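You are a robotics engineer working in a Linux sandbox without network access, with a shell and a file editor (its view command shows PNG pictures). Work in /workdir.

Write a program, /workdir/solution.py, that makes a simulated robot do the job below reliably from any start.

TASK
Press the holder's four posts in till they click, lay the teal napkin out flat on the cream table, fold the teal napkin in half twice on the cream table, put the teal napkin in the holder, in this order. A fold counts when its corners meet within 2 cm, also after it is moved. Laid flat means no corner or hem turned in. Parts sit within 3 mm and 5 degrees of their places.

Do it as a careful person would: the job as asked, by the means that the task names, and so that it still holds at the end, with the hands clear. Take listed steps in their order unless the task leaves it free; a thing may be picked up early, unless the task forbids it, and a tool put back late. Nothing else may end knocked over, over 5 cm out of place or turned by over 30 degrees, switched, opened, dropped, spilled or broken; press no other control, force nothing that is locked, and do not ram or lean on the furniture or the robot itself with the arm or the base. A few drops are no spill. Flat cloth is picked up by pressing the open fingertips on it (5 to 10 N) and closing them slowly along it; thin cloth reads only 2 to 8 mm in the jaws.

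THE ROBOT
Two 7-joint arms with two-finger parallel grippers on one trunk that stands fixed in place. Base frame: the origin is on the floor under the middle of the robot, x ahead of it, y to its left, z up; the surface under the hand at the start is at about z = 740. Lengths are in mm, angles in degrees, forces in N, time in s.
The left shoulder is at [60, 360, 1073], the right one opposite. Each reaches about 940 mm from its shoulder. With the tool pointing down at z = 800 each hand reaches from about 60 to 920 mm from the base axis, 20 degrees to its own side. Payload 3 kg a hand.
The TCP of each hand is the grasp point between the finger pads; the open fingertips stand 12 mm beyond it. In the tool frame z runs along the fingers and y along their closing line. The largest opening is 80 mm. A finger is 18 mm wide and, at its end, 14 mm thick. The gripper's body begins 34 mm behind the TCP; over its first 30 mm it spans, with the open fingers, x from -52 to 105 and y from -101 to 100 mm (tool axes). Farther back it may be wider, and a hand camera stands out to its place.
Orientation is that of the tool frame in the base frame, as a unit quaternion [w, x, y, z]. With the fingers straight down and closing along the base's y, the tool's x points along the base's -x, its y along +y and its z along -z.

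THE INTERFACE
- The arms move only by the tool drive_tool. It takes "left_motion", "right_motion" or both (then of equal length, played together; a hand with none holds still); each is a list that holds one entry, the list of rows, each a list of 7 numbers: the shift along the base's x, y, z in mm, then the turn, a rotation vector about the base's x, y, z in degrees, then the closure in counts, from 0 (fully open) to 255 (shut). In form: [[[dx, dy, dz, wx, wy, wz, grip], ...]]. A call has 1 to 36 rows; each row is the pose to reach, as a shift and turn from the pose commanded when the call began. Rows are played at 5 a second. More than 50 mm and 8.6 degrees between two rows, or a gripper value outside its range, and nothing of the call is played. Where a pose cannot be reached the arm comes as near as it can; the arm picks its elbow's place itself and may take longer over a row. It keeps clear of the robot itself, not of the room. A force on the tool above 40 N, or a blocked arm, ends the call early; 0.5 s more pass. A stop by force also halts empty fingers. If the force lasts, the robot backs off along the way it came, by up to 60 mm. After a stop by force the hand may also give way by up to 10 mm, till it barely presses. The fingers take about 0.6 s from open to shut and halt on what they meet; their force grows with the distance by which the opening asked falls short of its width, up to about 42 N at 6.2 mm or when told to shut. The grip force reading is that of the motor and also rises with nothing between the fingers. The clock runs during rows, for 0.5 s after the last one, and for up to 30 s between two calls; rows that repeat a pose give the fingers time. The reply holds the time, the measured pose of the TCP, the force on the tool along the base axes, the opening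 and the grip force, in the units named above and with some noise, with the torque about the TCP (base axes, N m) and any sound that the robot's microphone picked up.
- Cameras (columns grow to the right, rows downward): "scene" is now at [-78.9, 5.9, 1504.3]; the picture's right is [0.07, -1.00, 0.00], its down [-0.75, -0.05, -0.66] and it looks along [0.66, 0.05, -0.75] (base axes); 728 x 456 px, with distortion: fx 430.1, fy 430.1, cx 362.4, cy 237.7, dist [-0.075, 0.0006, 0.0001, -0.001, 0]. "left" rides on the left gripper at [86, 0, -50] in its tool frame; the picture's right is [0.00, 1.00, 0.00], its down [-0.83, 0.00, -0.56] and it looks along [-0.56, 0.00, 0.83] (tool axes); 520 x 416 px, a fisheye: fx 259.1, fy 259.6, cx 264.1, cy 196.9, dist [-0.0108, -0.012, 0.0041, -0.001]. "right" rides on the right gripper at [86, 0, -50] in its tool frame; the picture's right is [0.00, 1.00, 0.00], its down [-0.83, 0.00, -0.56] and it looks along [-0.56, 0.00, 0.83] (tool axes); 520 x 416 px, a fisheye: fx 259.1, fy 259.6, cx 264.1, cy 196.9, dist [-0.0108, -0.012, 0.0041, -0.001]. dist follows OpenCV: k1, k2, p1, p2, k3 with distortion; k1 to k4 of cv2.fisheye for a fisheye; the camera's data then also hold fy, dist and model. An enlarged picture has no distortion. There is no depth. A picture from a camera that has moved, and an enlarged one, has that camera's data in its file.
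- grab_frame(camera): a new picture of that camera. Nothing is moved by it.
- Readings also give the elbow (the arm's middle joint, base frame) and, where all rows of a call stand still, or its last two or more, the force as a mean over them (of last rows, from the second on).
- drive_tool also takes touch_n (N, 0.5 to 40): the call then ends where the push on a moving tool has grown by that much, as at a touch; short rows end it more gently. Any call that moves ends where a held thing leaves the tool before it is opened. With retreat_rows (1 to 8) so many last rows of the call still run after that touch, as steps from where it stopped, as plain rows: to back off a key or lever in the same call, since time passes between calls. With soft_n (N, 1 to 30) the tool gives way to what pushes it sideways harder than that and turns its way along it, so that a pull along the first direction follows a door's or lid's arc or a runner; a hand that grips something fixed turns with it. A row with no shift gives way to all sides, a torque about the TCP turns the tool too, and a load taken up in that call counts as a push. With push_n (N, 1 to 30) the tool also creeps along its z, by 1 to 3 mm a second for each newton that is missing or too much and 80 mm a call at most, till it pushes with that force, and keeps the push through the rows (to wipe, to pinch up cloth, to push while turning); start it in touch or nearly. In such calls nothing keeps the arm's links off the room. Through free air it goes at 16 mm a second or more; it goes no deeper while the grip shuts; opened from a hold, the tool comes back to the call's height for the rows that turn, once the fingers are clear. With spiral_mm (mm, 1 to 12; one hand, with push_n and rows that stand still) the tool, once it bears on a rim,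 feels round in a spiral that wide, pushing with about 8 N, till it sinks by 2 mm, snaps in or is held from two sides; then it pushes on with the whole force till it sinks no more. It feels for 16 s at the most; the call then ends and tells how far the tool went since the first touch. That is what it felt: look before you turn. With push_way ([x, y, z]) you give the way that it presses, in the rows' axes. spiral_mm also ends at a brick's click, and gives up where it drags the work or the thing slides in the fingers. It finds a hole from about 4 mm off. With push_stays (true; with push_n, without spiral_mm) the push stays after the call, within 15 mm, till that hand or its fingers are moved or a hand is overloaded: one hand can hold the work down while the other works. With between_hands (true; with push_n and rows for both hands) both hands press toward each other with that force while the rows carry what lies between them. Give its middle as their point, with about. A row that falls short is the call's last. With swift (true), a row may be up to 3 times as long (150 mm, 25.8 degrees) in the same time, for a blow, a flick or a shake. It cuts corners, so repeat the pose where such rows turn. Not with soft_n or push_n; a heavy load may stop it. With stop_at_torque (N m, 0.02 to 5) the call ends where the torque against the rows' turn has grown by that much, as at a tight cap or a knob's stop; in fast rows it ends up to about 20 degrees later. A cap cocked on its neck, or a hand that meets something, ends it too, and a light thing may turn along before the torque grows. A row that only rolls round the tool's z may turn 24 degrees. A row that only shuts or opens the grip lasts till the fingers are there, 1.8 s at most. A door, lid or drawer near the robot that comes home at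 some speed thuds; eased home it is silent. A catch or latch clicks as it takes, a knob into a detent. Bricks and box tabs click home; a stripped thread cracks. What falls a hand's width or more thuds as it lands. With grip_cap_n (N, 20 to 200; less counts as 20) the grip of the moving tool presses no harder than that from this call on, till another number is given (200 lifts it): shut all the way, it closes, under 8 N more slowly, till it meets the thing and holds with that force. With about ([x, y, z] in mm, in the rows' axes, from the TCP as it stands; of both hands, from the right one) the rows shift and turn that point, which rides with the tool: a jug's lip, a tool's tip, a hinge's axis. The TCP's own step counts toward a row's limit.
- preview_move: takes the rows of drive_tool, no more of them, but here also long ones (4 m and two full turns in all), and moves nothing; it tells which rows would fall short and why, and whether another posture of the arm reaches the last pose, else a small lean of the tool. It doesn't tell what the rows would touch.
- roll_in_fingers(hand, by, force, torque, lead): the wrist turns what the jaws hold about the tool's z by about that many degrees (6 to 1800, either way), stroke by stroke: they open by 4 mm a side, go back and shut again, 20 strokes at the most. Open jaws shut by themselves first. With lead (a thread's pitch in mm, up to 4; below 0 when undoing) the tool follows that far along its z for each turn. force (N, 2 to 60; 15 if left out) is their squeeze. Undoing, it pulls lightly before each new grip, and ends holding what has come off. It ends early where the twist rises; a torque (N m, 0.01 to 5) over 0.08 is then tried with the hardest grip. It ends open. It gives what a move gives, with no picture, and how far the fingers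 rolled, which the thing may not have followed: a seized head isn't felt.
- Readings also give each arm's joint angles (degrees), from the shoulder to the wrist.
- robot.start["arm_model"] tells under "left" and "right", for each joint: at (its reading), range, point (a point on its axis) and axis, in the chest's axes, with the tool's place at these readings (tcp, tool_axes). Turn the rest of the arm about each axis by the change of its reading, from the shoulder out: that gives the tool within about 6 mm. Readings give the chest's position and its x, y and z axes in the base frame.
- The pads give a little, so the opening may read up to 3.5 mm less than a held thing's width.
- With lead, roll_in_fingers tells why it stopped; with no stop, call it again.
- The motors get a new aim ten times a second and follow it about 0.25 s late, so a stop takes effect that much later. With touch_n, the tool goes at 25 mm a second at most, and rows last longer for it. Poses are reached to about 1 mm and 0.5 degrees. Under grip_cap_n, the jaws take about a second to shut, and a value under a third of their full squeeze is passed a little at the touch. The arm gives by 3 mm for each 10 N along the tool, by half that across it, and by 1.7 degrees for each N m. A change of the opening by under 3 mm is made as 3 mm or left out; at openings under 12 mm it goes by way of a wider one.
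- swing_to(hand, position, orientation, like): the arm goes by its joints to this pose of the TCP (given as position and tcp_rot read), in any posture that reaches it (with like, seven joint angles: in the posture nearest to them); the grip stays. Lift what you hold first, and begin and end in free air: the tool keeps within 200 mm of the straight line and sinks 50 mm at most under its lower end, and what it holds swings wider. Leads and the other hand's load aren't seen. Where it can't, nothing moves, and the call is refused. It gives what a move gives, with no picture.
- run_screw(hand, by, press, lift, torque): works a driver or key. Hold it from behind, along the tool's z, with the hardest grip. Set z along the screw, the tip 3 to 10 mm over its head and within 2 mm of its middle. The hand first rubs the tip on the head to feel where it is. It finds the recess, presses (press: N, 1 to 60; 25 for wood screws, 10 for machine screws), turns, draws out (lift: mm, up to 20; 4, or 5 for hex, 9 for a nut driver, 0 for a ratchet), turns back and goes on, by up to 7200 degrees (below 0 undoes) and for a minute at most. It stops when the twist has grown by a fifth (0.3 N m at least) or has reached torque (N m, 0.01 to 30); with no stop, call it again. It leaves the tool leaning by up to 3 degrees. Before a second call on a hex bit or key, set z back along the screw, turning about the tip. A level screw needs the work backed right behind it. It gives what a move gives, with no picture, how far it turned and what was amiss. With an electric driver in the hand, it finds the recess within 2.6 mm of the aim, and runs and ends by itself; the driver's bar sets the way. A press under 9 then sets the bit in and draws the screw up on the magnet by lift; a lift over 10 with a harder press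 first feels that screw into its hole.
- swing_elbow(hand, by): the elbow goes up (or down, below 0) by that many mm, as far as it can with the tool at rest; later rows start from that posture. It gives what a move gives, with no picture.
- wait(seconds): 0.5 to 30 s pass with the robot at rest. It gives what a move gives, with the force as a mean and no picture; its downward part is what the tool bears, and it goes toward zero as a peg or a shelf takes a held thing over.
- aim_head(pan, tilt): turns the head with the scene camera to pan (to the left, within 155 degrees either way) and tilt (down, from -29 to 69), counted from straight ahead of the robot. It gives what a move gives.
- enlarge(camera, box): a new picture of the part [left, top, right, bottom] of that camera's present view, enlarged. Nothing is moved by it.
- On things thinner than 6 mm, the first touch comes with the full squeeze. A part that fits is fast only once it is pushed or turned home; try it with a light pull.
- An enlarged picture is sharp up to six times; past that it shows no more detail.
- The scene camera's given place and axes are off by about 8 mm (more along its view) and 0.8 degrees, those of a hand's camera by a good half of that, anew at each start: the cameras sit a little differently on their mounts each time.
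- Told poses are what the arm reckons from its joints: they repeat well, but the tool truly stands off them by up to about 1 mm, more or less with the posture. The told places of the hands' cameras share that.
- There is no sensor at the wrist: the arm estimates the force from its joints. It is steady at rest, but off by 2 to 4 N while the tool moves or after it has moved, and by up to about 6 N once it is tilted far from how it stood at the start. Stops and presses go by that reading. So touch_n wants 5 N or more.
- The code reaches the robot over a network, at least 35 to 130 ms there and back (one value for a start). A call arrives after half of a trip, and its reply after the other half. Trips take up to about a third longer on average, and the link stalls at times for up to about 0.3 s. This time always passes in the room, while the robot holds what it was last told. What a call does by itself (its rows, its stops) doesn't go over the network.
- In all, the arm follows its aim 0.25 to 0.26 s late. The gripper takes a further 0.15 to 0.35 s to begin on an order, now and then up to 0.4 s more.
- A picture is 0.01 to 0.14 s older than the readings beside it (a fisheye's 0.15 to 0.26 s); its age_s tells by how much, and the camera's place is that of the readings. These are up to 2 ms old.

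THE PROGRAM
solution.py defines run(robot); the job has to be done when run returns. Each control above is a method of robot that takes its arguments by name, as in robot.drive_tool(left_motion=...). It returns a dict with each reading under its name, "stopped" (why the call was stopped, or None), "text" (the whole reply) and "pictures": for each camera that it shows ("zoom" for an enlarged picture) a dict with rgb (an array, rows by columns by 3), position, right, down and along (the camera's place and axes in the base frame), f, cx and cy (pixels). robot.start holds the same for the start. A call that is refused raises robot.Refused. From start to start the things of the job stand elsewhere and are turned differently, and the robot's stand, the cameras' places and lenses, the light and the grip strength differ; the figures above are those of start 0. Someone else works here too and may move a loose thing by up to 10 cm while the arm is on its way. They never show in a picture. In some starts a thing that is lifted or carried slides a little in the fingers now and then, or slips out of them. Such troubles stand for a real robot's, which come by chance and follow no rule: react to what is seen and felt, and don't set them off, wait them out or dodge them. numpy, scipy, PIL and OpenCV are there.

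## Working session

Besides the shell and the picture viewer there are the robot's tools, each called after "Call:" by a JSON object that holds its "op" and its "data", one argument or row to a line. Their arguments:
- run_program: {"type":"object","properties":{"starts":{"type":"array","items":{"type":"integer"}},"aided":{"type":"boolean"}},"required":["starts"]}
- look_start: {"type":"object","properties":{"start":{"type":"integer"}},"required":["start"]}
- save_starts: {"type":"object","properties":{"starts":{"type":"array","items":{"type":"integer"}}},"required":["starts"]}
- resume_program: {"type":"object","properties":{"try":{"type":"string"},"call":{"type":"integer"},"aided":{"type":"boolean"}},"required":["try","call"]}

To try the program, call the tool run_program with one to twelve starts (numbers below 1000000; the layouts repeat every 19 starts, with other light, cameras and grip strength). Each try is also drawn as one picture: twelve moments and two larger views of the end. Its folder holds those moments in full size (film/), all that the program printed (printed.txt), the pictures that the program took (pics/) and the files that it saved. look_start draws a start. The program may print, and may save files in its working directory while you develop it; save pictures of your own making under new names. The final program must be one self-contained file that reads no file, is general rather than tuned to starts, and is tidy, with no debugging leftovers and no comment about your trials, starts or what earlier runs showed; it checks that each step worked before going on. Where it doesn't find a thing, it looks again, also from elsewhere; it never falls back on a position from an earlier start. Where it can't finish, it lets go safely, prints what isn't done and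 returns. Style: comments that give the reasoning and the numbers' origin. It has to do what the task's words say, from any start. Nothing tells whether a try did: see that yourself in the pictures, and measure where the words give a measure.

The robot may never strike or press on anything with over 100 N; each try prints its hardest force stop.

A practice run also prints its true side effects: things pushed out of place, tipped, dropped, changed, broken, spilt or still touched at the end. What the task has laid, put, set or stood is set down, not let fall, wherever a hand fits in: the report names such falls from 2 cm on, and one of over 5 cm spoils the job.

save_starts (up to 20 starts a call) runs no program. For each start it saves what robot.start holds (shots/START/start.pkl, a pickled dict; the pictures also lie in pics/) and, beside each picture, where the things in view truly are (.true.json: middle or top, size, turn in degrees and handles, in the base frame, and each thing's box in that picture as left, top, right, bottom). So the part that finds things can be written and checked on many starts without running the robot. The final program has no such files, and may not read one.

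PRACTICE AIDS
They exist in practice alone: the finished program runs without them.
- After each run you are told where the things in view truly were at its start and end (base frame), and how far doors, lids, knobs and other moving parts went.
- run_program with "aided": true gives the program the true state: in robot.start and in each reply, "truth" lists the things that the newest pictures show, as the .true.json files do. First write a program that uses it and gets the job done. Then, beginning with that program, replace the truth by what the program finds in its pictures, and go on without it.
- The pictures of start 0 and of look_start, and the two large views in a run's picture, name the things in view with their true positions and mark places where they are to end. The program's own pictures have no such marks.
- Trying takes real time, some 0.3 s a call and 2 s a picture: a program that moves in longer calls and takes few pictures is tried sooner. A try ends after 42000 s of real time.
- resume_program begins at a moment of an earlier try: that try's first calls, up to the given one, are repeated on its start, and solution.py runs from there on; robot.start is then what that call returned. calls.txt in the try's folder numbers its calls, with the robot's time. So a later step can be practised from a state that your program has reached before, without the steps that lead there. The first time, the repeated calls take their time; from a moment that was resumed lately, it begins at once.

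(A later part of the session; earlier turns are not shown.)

View /workdir/v/a1.png

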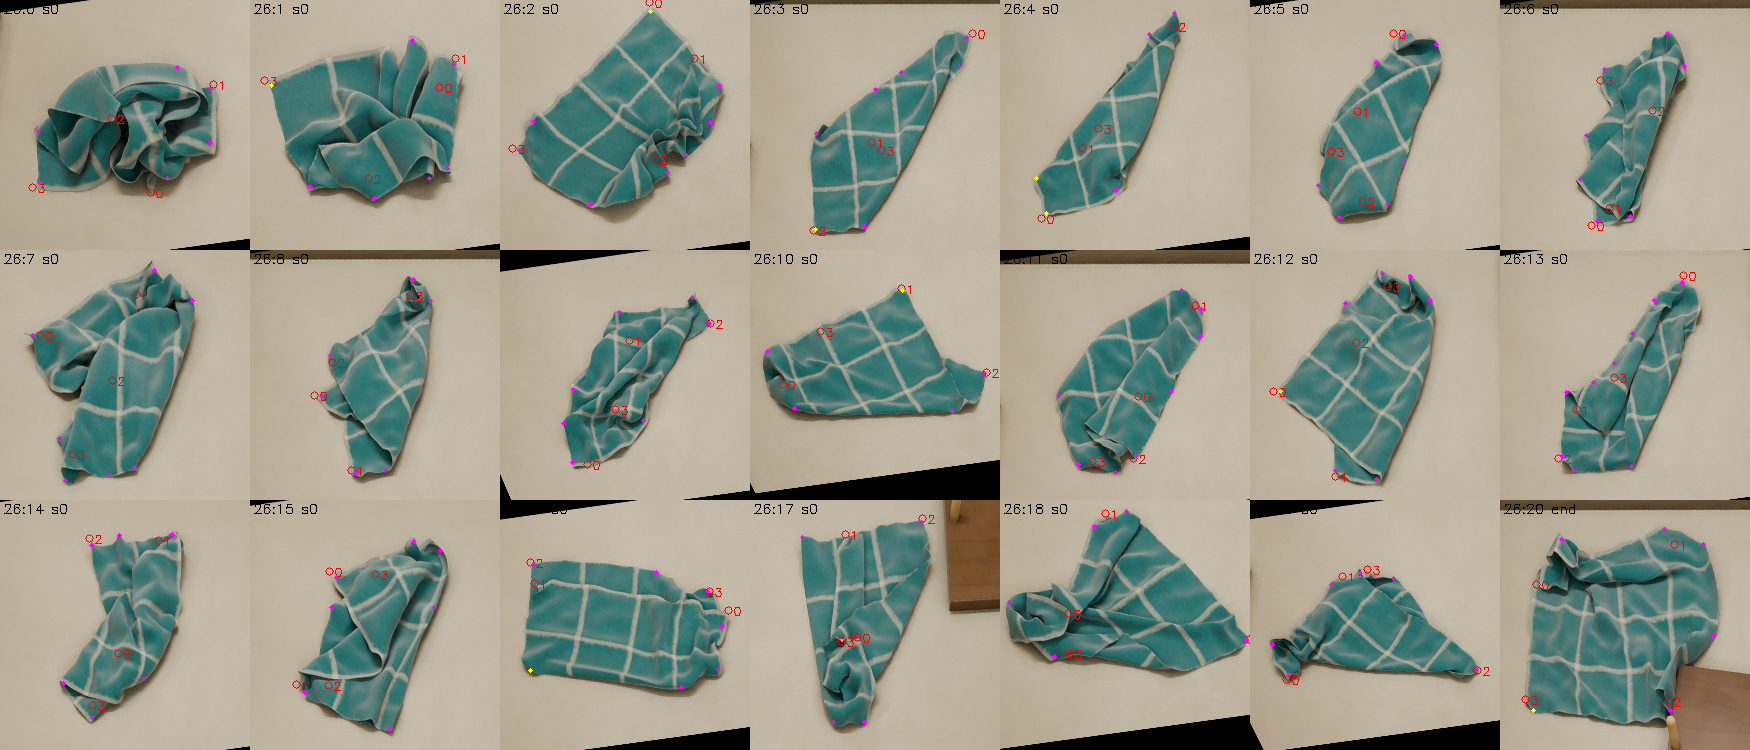

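View /workdir/v/a2.png

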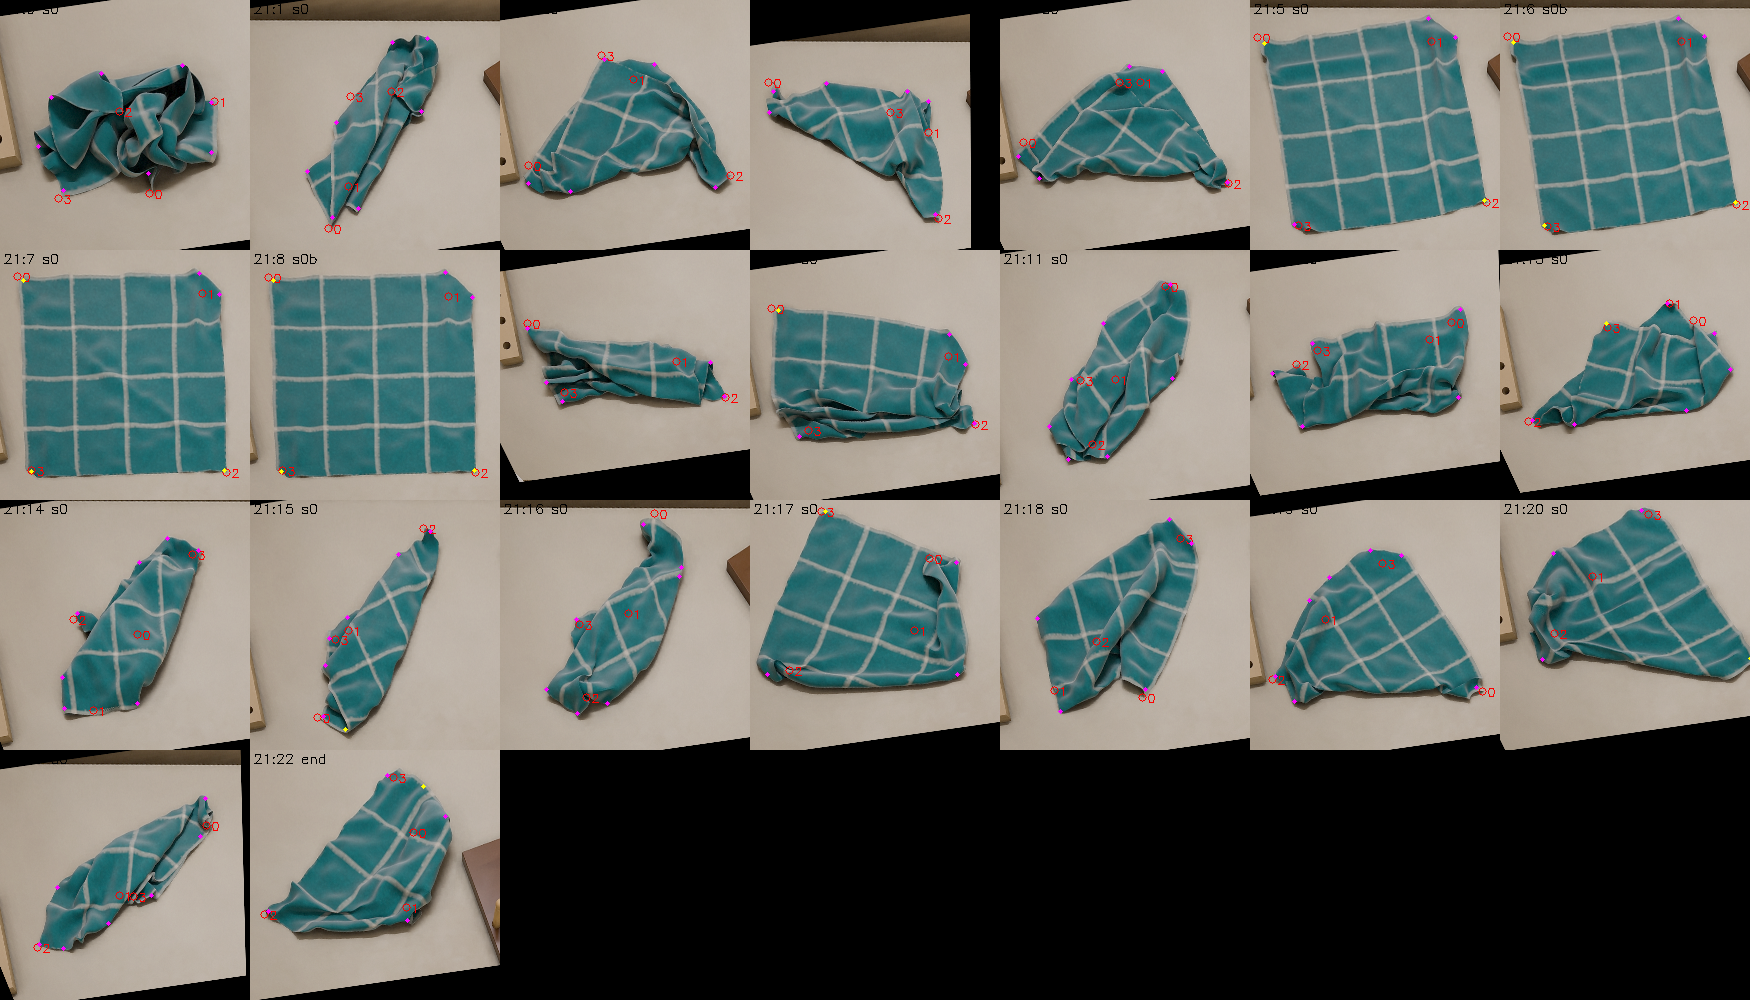

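```bash
cd /workdir; wc -l src/*.py; cat src/g_napkin.py
```

```text
   386 src/a_core.py
   296 src/b_vision.py
    63 src/base0.py
    20 src/build.py
   302 src/c_room.py
   464 src/d_posts.py
    34 src/dev.py
   177 src/e_shape.py
   327 src/f_cloth.py
   424 src/g_napkin.py
    19 src/h_main.py
    13 src/layouts.py
    28 src/sheet.py
    26 src/x1.py
    31 src/x2.py
     8 src/x3.py
    24 src/x4.py
     0 src/z0.py
    15 src/z1.py
    24 src/z10.py
    17 src/z11.py
     8 src/z12.py
     5 src/z13.py
     3 src/z14.py
    36 src/z15.py
    29 src/z16.py
    10 src/z17.py
     3 src/z18.py
     4 src/z19.py
    93 src/z2.py
    27 src/z20.py
    55 src/z21.py
   110 src/z22.py
    61 src/z23.py
    66 src/z24.py
    73 src/z25.py
    66 src/z26.py
    65 src/z27.py
    18 src/z28.py
    59 src/z29.py
    74 src/z3.py
    76 src/z30.py
    33 src/z31.py
    45 src/z32.py
    72 src/z33.py
    75 src/z34.py
    99 src/z35.py
   111 src/z36.py
    28 src/z37.py
    40 src/z38.py
   122 src/z39.py
    47 src/z4.py
     7 src/z40.py
    15 src/z41.py
    16 src/z42.py
    17 src/z43.py
    12 src/z44.py
    63 src/z5.py
    53 src/z6.py
    45 src/z6h.py
    55 src/z7.py
     3 src/z8.py
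    19 src/z9.py
    14 src/zcom.py
    46 src/zdev.py
  4676 total
# ---- Steps 2 to 4: the napkin ----

WIDEST_HOLD = 340.0     # two corners of a hem are held about 310 apart
EDGE_LOOP = 50.0        # how much of the folded napkin is in the jaws when they hold its edge
SLANT = -60.0           # the way in which the first fold is laid; both arms still reach round it
TEAL_AREA = (NAPKIN - LINE) ** 2
POINTED = 28.5          # between the bluntness of an open corner and that of one turned in
NEAT, PASSABLE, ASKEW = 12.0, 17.0, 50.0
NEAREST_X = 310.0       # the hands fold up no closer to the trunk
# By what the napkin is held: how far it then trails, how deep it hangs, and (way to go, height) at the end of laying it.
LAYS = {"tip": (450.0, 420.0, ((55, 32), (22, 9), (0, 8))), "tips": (350.0, 320.0, ((55, 32), (22, 9), (0, 8))),
        "hem": (370.0, 355.0, ((70, 50), (0, 30)))}


class Napkin:
    """Lays the napkin flat, folds it twice and puts it in the holder."""

    def __init__(self, room):
        self.room, self.rig, self.hands = room, room.rig, Hands(room)
        self.near = room.table[0] - TABLE_SIZE[0] / 2
        self.laid = None    # where the hands last let go, and the way they were going
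        self.tried = []     # (hand, place) of the pinches made so far
        self.chance = np.random.default_rng(0)

    @property
    def spot(self):
        """Where the napkin is folded: at 655 mm both wrists are well bent, if the far wall leaves room."""
        x = min(655.0, self.room.table[0] + 35)
        return np.array([x, max(x - 575, self.room.table[1] + 32)])     # the holder needs the room on its right

    def clear_lane(self):
        """Slides the holder to the table's right edge; the work is done between it and the block."""
        room = self.room
        room.slide_holder(np.array([750.0, room.table[1] - TABLE_SIZE[1] / 2 + 142,
                                    90 * round(room.holder[2] / 90)]), 15.0, 8.0)
        room.refind_block()
        right = placed(rectangle(HOLDER_SIDE, HOLDER_SIDE), room.holder)[:, 1].max()
        left = placed(rectangle(*BLOCK_SIZE), room.block)[:, 1].min()
        room.lane = min(right + 280, max((right + left) / 2, left - 225))
        log("lane", round(self.room.lane), "near", round(self.near), "between", round(right), round(left)); dump_state(room)  # DEV

    def see(self, tag="", level=TABLE_Z + 2):
        """The napkin's outline from the head, which turns if it has to search."""
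        room = self.room
        room.park()
        for aim in HEAD_AIMS:
            view, cream = room.look_from(aim), room.cream["scene"]
            rough = Outline(view, cream, room.table, level)
            if rough.found:
                low, high = rough.points.min(0) - 60, rough.points.max(0) + 60
                view = self.rig.enlarge(view, [(x, y, level) for x in (low[0], high[0]) for y in (low[1], high[1])])
                outline = Outline(view, cream, room.table, level)
                if outline.found:
                    keep(room, tag, view); log("SEE", tag, outline.box.round(), round(outline.length), round(outline.width), "fill", round(outline.fill, 3), "cell", round(outline.least_cell, 2), "area", round(outline.area / 1000), "C", sum(t.true for t in outline.tips), told(self.rig), "t", round(self.rig.now["time_s"]))  # DEV
                    return outline
        raise Trouble("the napkin is not to be seen")

    def sight(self, outline, pinches, poses):
        """Hovers and returns each hand's (view, shift of the cloth from the outline); None if that fails."""
        if not self.hands.hover(pinches, poses):
            log("  hover failed", self.hands.poses())  # DEV
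            return None
        sights = {}
        for hand, pinch in pinches.items():
            view = self.room.look(hand)
            shift, agreement = outline.shift_to(view, self.room.cream[hand], pinch.place)
            keep(self.room, "hover", view, hand); log("  shift", hand, shift, round(agreement, 2))  # DEV
            if agreement < 0.3:     # it has been moved; flat cloth in its place scores 0.8 and more, a heap 0.5
                return None
            sights[hand] = view, shift
        return sights

    def lay_way(self, hold, end, angle, grip, way):
        """The ways that lift the cloth and that lay it down behind the hands, which stop at `end`.

        Where the reach allows, the hem first touches on a slope of 1 in 3, so it trails and cannot tuck
        under; from then on the hands go ahead faster than they sink, which draws the cloth straight.
        """
        ahead, (length, hang, last) = way * heading(angle), LAYS[grip]
        for lead in (140, 110, 80, 55, 30, 10, -15):
            start = end - (length + lead) * ahead
            if start[0] > NEAREST_X and hold.poses(start, TOUCH_Z + hang + 35, angle):
                break
        marks = ((length + lead, hang + 5), (length - 25, hang - 55)) + last
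        return (hold.lift_way(start, TOUCH_Z + hang + 35, angle),
                [hold.poses(end - back * ahead, TOUCH_Z + z, angle) for back, z in marks])

    # -- laying it flat --

    def open_corner(self, place, out):
        """Brushes out the corner near that place; returns where it is, and whether it then ends in a point."""
        room, found = self.room, None
        for brushed in (False, True):
            stroke = self.hands.stroke(place, out)
            if stroke is None:
                break
            hand, way = stroke
            room.park([OTHER[hand]])
            room.travel(hand, way[0].at_height(TRAVEL_Z), rest=1)
            view = room.look(hand)
            found = find_tip(view, room.cream[hand], place, out)
            keep(room, "corner", view, hand); log("  corner", hand, place.astype(int), found and (found[0].astype(int), found[1]), corner_truth(self.rig, view, place))  # DEV
            if found is None:
                break
            way, place = [pose.moved(at(found[0] - place, 0)) for pose in way], found[0]
            if not brushed and all(room.clear(hand, pose, 0.0) for pose in way):
                room.travel(hand, way[0].at_height(TRAVEL_Z))
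                self.hands.brush(hand, way)
        return place, found is not None and found[1] < POINTED

    def trailed(self, place):
        """How far behind the hands a place lay when they last let go."""
        return 0.0 if self.laid is None else (self.laid[0] - place) @ self.laid[1]

    def lay_flat(self):
        """Takes the napkin up and lays it down till it lies flat, and returns its outline."""
        tucks, by_hem = 0, False
        for _ in range(20):
            outline = self.see("s0")
            if outline.area > 0.72 * TEAL_AREA and outline.fill > 0.83:
                # Corners that were held by their tips may have turned under; a brush would set that crease.
                every = by_hem or outline.least_cell > 0.78 and outline.area > 0.96 * TEAL_AREA
                corners = [self.open_corner(tip.place, out) for tip, out in sorted(outline.corners(), key=lambda c: c[1][1])
                           if tip.opening < 135 and (every or self.trailed(tip.place) > 190)]
                blunt = [place for place, pointed in corners if not pointed]
                outline = self.see("s0b")
                # A hem turned in leaves its cells under 0.7; ridges left by the fingers take them to 0.72 at worst.
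                if (len(corners) == 4 and not blunt and outline.least_cell > 0.7 and outline.fill > 0.935
                        and outline.area > 0.955 * TEAL_AREA):
                    log('FLAT')  # DEV
                    return outline
                for tip in outline.tips:
                    tip.blunt = any(dist(tip.place, place) < 45 for place in blunt)
                tucks += outline.area > 0.85 * TEAL_AREA and any(self.trailed(place) > 190 for place in blunt)
                log(" blunt", [b.astype(int) for b in blunt], "tucks", tucks)  # DEV
            for _, grip, pinches, angle, way in self.moves(outline):
                by_hem = grip == "hem"
                # A corner that stays turned in after hanging free is creased under; face down, it can be brushed open.
                flip = tucks >= (1 if by_hem else 3)
                if self.spread(outline, grip, pinches, angle, -way if flip else way):
                    log(" flipped" * flip)  # DEV
                    tucks, by_hem = (0, False) if flip else (tucks, by_hem)
                    break
            else:
                raise Trouble("no part of the napkin can be reached")
        raise Trouble("the napkin would not lie flat")

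    def tip_worth(self, tip):
        """How likely a tip is one of the napkin's corners; they hang lowest, so they trail when it is laid down."""
        if tip.blunt:
            return 0.0
        return ((3.0 if tip.true else np.interp(tip.opening, (60, 100, 140), (1.6, 1.0, 0.2)))
                + np.interp(self.trailed(tip.place), (70, 220), (0, 2)))

    def pair_worth(self, outline, a, b):
        """How likely two tips are the ends of one hem; from those the napkin hangs flat."""
        span, line = dist(a.place, b.place), unit(b.place - a.place)
        worth = self.tip_worth(a) + self.tip_worth(b) + np.interp(span, (150, 340, 390, 430), (0, 1.5, 1.5, -3))
        # Between opposite corners the outline is much longer than a hem.
        worth += np.interp(abs(wrap(a.along - b.along, outline.girth)), (400, 480), (0, -5))
        # A true corner's hems run off at 135 degrees to its way out.
        return worth + sum(np.interp(tip.out @ way, (-0.96, -0.86, -0.5, -0.2), (-2, 1.5, 1.5, 0))
                           for tip, way in ((a, line), (b, -line)) if tip.true)

    def tip_pinch(self, tip):
        """A blunt tip may be a corner that is turned in; the pinch keeps behind that, or it would set the crease."""
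        depth = 48 if tip.blunt else 28 if tip.true else np.interp(tip.opening, (100, 115), (28, 48))
        return Pinch(tip.place - depth * tip.out, angle_of(tip.out) + 90, slack=60)

    def moves(self, outline):
        """(worth, grip, pinches, angle, way) of the ways to take the napkin up and lay it down more open.

        An edge is drawn the way it faces, so the cloth doesn't turn over in the fingers.
        """
        moves = []
        for left, right in itertools.permutations(outline.tips, 2):
            span, angle = dist(left.place, right.place), wrap(angle_of(left.place - right.place) - 90)
            pinches = {"left": self.tip_pinch(left), "right": self.tip_pinch(right)}
            # The arms need more room when one hand is behind the other, and most with the right one ahead.
            if dist(*(pinch.place for pinch in pinches.values())) < np.interp(angle, (-60, -30, 35, 60), (260, 165, 165, 210)):
                continue
            if -60 < angle < 100:
                worth = self.pair_worth(outline, left, right) - abs(angle) / 50
                way = 1 if ((left.place + right.place) / 2 - outline.middle) @ heading(angle) > 0 else -1
                moves.append((worth, "tips", pinches, 0, way))
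                if (300 < span < 385 and outline.area > 0.63 * TEAL_AREA
                        and all(tip.opening < 122 and not tip.blunt for tip in (left, right))):
                    rakes = {hand: hem_pinch(tip.place, -way * heading(angle), -SIDE[hand] * heading(angle + 90))
                             for hand, tip in zip(HANDS, (left, right))}
                    moves.append((worth + 3, "hem", rakes, 0, way))
        for tip, hand, angle in itertools.product(outline.tips, HANDS, (-45, -35, -15)):
            moves.append((self.tip_worth(tip) - 1 - abs(angle + 35) / 70, "tip", {hand: self.tip_pinch(tip)}, angle, 1))

        def rank(move):     # a pinch that has left the cloth where it was is not worth making again and again
            repeats = sum(hand in move[2] and dist(place, move[2][hand].place) < 12 for hand, place in self.tried)
            return repeats - move[0] - 0.6 * self.chance.random()

        return sorted(moves, key=rank)

    def spread(self, outline, grip, pinches, angle, way):
        """Takes the napkin up by those pinches, draws it taut and lays it down; False if no way is found."""
        hands = self.hands
        # Either way, a flat napkin's near hem then lies where the left hand can lift it high.
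        end = np.array([max(815, self.near + 400) if way > 0 else 450, self.room.lane + 200 * heading(angle)[1]])

        def route(hold):
            lift = self.lay_way(hold, end, angle, grip, way)[0]
            hold.gap = hold.gap and max(hold.gap, 290.0 if grip == "hem" else WIDEST_HOLD)
            return lift + self.lay_way(hold, end, angle, grip, way)[1]

        poses = hands.plan(pinches, route)
        if poses is None:
            return False
        log(" move", grip, way, {h: p.place.astype(int) for h, p in pinches.items()})  # DEV
        self.tried += [(hand, pinch.place) for hand, pinch in pinches.items()]
        sights = self.sight(outline, pinches, poses)
        if sights is None:
            return True
        poses = shifted(poses, {hand: shift for hand, (_, shift) in sights.items()})
        hands.pinch(poses)
        for hand, pose in poses.items():
            deeper = pose.moved(at(12 * unit(outline.middle - pose.p[:2]), 0))
            if not hands.holds(hand) and self.room.clear(hand, deeper, 56.0):
                hands.pinch({hand: deeper}, 56.0)
        if all(map(hands.holds, poses)):
            if hands.carry(route(Hold(hands.poses()))[:5], 200):
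                hands.draw_taut(WIDEST_HOLD, 8.0)
            log("  hang", round(Hold(hands.poses()).gap), [self.rig.width(h) for h in poses], told(self.rig))  # DEV
            self.laid = end, way * heading(angle)
            if hands.carry(self.lay_way(Hold(hands.poses()), end, angle, grip, way)[1], 150) and grip == "hem":
                hands.iron_out()
                return True
        hands.let_go()
        return True

    # -- folding --

    def take_edge(self, outline, facing, length, pinch_at, route):
        """Takes up the edge that faces about that way by its ends, if a route then leads on; True if both hands hold."""
        hands, (out, reach) = self.hands, outline.side(facing)
        along = {hand: SIDE[hand] * np.sign(out[0]) * left_of(-out) for hand in HANDS}
        corners = {hand: outline.box[:2] + reach * out - length / 2 * along[hand] for hand in HANDS}
        pinches = {hand: pinch_at(corners[hand], -out, along[hand]) for hand in HANDS}
        poses = hands.plan(pinches, route)
        sights = poses and self.sight(outline, pinches, poses)
        if not sights:
            log("  no edge", poses, {h: hands.stances(h, p) for h, p in pinches.items()})  # DEV
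            return False
        shifts = {}
        for hand, (view, shift) in sights.items():
            found = find_corner(view, self.room.cream[hand], corners[hand] + shift, -out, along[hand], 26.0)
            shifts[hand] = shift if found is None else found[0] - corners[hand]
            log("  end", hand, shift, found and found[0] - corners[hand], found and near_truth(self.rig, found[0], -out, along[hand]))  # DEV
        poses = shifted(poses, shifts)
        held = hands.pinch(poses)
        probe(hands, "held")  # DEV
        for hand in HANDS:
            if held and pinches[hand].step:     # a layer that was missed still lies where the edge was
                patch = level_grid(corners[hand] + shifts[hand], -out, along[hand], (4, 20), (8, 34))
                left_behind = teal_in(self.room.look(hand), self.room.cream[hand], patch).mean()
                log("  left behind", hand, round(left_behind, 2))  # DEV
                held = left_behind < 0.3
        if not held:
            hands.shift(-18 * UP, speed=40)
            hands.let_go()
        return held

    def arc(self, hold, hem, ahead, foot):
        """The last quarter of a fold, up to 30 mm over the lower half, which lies `ahead` of its hem.

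        The fingertips end `foot` short of that hem, and keep inside the circle that would draw the cloth taut.
        """
        marks = [[NAPKIN / 2, 4] + (NAPKIN / 2 - foot - slack) * heading(turn)
                 for turn, slack in ((102, 26), (119, 26), (135, 22), (151, 12), (164, 10))] + [(foot + 1, 30)]
        return [hold.poses(hem + s * ahead, TOUCH_Z + z, wrap(angle_of(ahead), 180)) for s, z in marks]

    def fold_over(self, way, hem, ahead, foot, spans):
        """Goes that way and on along the arc; True if the hands still hold at its end.

        The hands' cameras see where the lower half's corners have come to lie, and the arc is set by that.
        They are to end {hand: span} to each side of the middle between the hands.
        """
        hands, hold = self.hands, Hold(self.hands.poses())
        for part, speed in ((slice(0, 3), 140), (slice(3, 4), 100)):
            if not hands.carry(way + self.arc(hold, hem, ahead, foot)[part], speed, rest=2):
                return False
            way, line, middles = [], np.sign(ahead[0]) * left_of(ahead), {}
            for hand in HANDS:
                view, out = self.room.look(hand), SIDE[hand] * line
                found = find_corner(view, self.room.cream[hand], hem + spans[hand] * out, ahead, -out, 50.0)
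                keep(self.room, "arc", view, hand); log("  lying", hand, found and ((found[0] - spans[hand] * out - hem) @ np.array([ahead, line]).T, near_truth(self.rig, found[0], ahead, -out)))  # DEV
                if found is not None:
                    middles[hand] = found[0] - spans[hand] * out
            if len(middles) == 2:
                # The ends are a span apart along the line, so what they differ by square to it is the hem's turn.
                ahead = unit(ahead - line * ((middles["left"] - middles["right"]) @ ahead) / sum(spans.values()))
            hem = np.mean(list(middles.values()), 0) if middles else hem
        return hands.carry(self.arc(hold, hem, ahead, foot)[4:], 70)

    def fold_first(self, outline):
        """Lifts the napkin by its near hem, lays its lower half down aslant, and comes back over that.

        Aslant, because the hands can't stand behind each other as close as the second fold would need.
        """
        hands, ahead, foot = self.hands, heading(SLANT), HEM_INSET + 3
        hem, hang = self.spot - NAPKIN / 4 * ahead, NAPKIN - HEM_INSET
        # The lower hem is drawn along the table for 100 mm before more of the cloth comes down, so it trails.
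        # More than half is laid down; rolling that back keeps the upper half taut.
        marks = ((-50, hang - 28), (25, hang - 72), (NAPKIN / 2 + 38, hang - NAPKIN / 2 - 58))

        def lead(hold):
            return next((s for s in (-140, -120, -100) if hold.poses(hem + s * ahead, TOUCH_Z + hang + 35, SLANT)), -80)

        def run_up(hold):
            return [hold.poses(hem + s * ahead, TOUCH_Z + z, SLANT) for s, z in ((lead(hold), hang + 8), *marks)]

        def lift(hold):
            return hold.lift_way(hem + lead(hold) * ahead, TOUCH_Z + hang + 35, SLANT)

        def route(hold):    # the cameras have to be on the side of the lower hem
            return max(map(abs, hold.yaws.values())) < 45 and lift(hold) + run_up(hold) + self.arc(hold, hem, ahead, foot)

        if self.take_edge(outline, 180, NAPKIN, hem_pinch, route):
            if hands.carry(lift(Hold(hands.poses())), 180):
                hands.draw_taut(Hold(hands.poses()).gap + 40, 3.0)
                probe(hands, "hang")  # DEV
                if self.fold_over(run_up(Hold(hands.poses())), hem, ahead, foot, dict.fromkeys(HANDS, NAPKIN / 2)):
                    return hands.iron_out()
            hands.let_go()

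    def fold_second(self, outline):
        """Draws the strip nearer by its near end, till the hands reach its far end, and lays the one on the other."""
        hands, ahead, foot = self.hands, outline.side(180)[0], EDGE_JAWS[2] - 6
        hem = outline.box[:2] - NAPKIN / 2 * ahead
        hem += max(0.0, dist(hem, SHOULDER["right"][:2]) - 760) * ahead

        def lift(hold):     # a strip held 185 mm up sags so that its end trails 245 mm behind
            return [hold.poses(hem + s * ahead, TOUCH_Z + z, wrap(angle_of(ahead), 180)) for s, z in ((245, 185), (228, 112))]

        if self.take_edge(outline, 180, NAPKIN / 2, functools.partial(edge_pinch, layers=2),
                          lambda hold: lift(hold) + self.arc(hold, hem, ahead, foot)):
            hold = Hold(hands.poses())
            hands.carry(lift(hold), 70)
            probe(hands, "drawn")  # DEV
            if self.fold_over([], hem, ahead, foot, {hand: hold.gap / 2 + EDGE_INSET[hand] for hand in HANDS}):
                hands.shift(-16 * UP, speed=40)
                hands.press(3.0, HANDS)
                probe(hands, "down")  # DEV
            hands.let_go(1)

    def strip_misfit(self, outline):
        """About how far the corners are from meeting: each half sticks out by half of it."""
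        return max(abs(outline.length - 367), 2 * abs(outline.width - 187), 400 * (0.955 - outline.fill))

    def square_misfit(self, outline):
        return max(2 * abs(outline.length - 190), 2 * abs(outline.width - 183), 400 * (0.955 - outline.fill))

    # -- into the holder --

    def fetch_holder(self, outline):
        """Slides the holder to where both hands reach it, just to the right of the folded napkin."""
        room = self.room
        room.slide_holder(np.array([580.0, outline.points[:, 1].min() - 155, 90 * round(room.holder[2] / 90)]), 10.0, 10.0)

    def load(self, outline):
        """Takes the folded napkin by its far edge, where the corners are, and lays it down between the posts."""
        hands, holder = self.hands, self.room.holder
        angle, hang = wrap(holder[2], 90), NAPKIN / 2 - EDGE_LOOP
        # The crease passes 15 mm over the posts; at the end the hands' bodies are just over them.
        marks = ((-95, hang + 70), (-100, hang + 8), (-60, hang - 15), (-10, 75), (30, 36), (NAPKIN / 4 - EDGE_LOOP, 22))

        def route(hold):
            lay = [hold.poses(holder[:2] + s * heading(angle), HOLDER_Z + TIP + z, angle) for s, z in marks]
            high = HOLDER_Z + TIP + marks[0][1]
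            over = hold.lift_way(holder[:2] + marks[0][0] * heading(angle), high, angle)
            return [poses and {h: pose.at_height(high) for h, pose in poses.items()} for poses in over] + lay[1:]

        if self.take_edge(outline, SLANT + 90, NAPKIN / 2, functools.partial(edge_pinch, layers=4), route):
            way = route(Hold(hands.poses()))
            if hands.carry(way[:5], 130, rest=4):
                probe(hands, "hang")  # DEV
                hands.carry(way[5:], 70)
            probe(hands, "down")  # DEV
            hands.let_go()

    def is_loaded(self, outline):
        own = own_places(outline.points, self.room.holder)
        return np.abs(own).max() < 125 and outline.length < 205 and outline.width > 145 and outline.fill > 0.88

    def halve(self, outline, fold, misfit):
        """Makes a fold and checks it; returns the folded napkin's outline, or None if it has come out wrong."""
        area = outline.area
        for _ in range(3):
            fold(outline)
            probe(self.hands, "after")  # DEV
            outline = self.see(fold.__name__)
            if outline.area < 0.92 * area:     # else it has not been got hold of
                break
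        log(" misfit", round(misfit(outline)))  # DEV
        return outline if misfit(outline) < PASSABLE else None

    def put_in_holder(self, outline):
        """True once the folded napkin is seen to lie between the posts."""
        for _ in range(3):
            self.fetch_holder(outline)
            outline = self.see("fetched")
            if self.square_misfit(outline) > ASKEW:
                break
            self.load(outline)
            probe(self.hands, "after")  # DEV
            outline = self.see("loaded", HOLDER_Z + 6)
            if self.is_loaded(outline):
                return True
        return False

    def run(self):
        """Where a step has failed its check, it all begins again with laying the napkin flat."""
        for _ in range(5):
            self.clear_lane()
            outline = self.halve(self.lay_flat(), self.fold_first, self.strip_misfit)
            outline = outline and self.halve(outline, self.fold_second, self.square_misfit)
            if outline and self.put_in_holder(outline):
                return
        raise Trouble("the napkin is not folded and in the holder")
```

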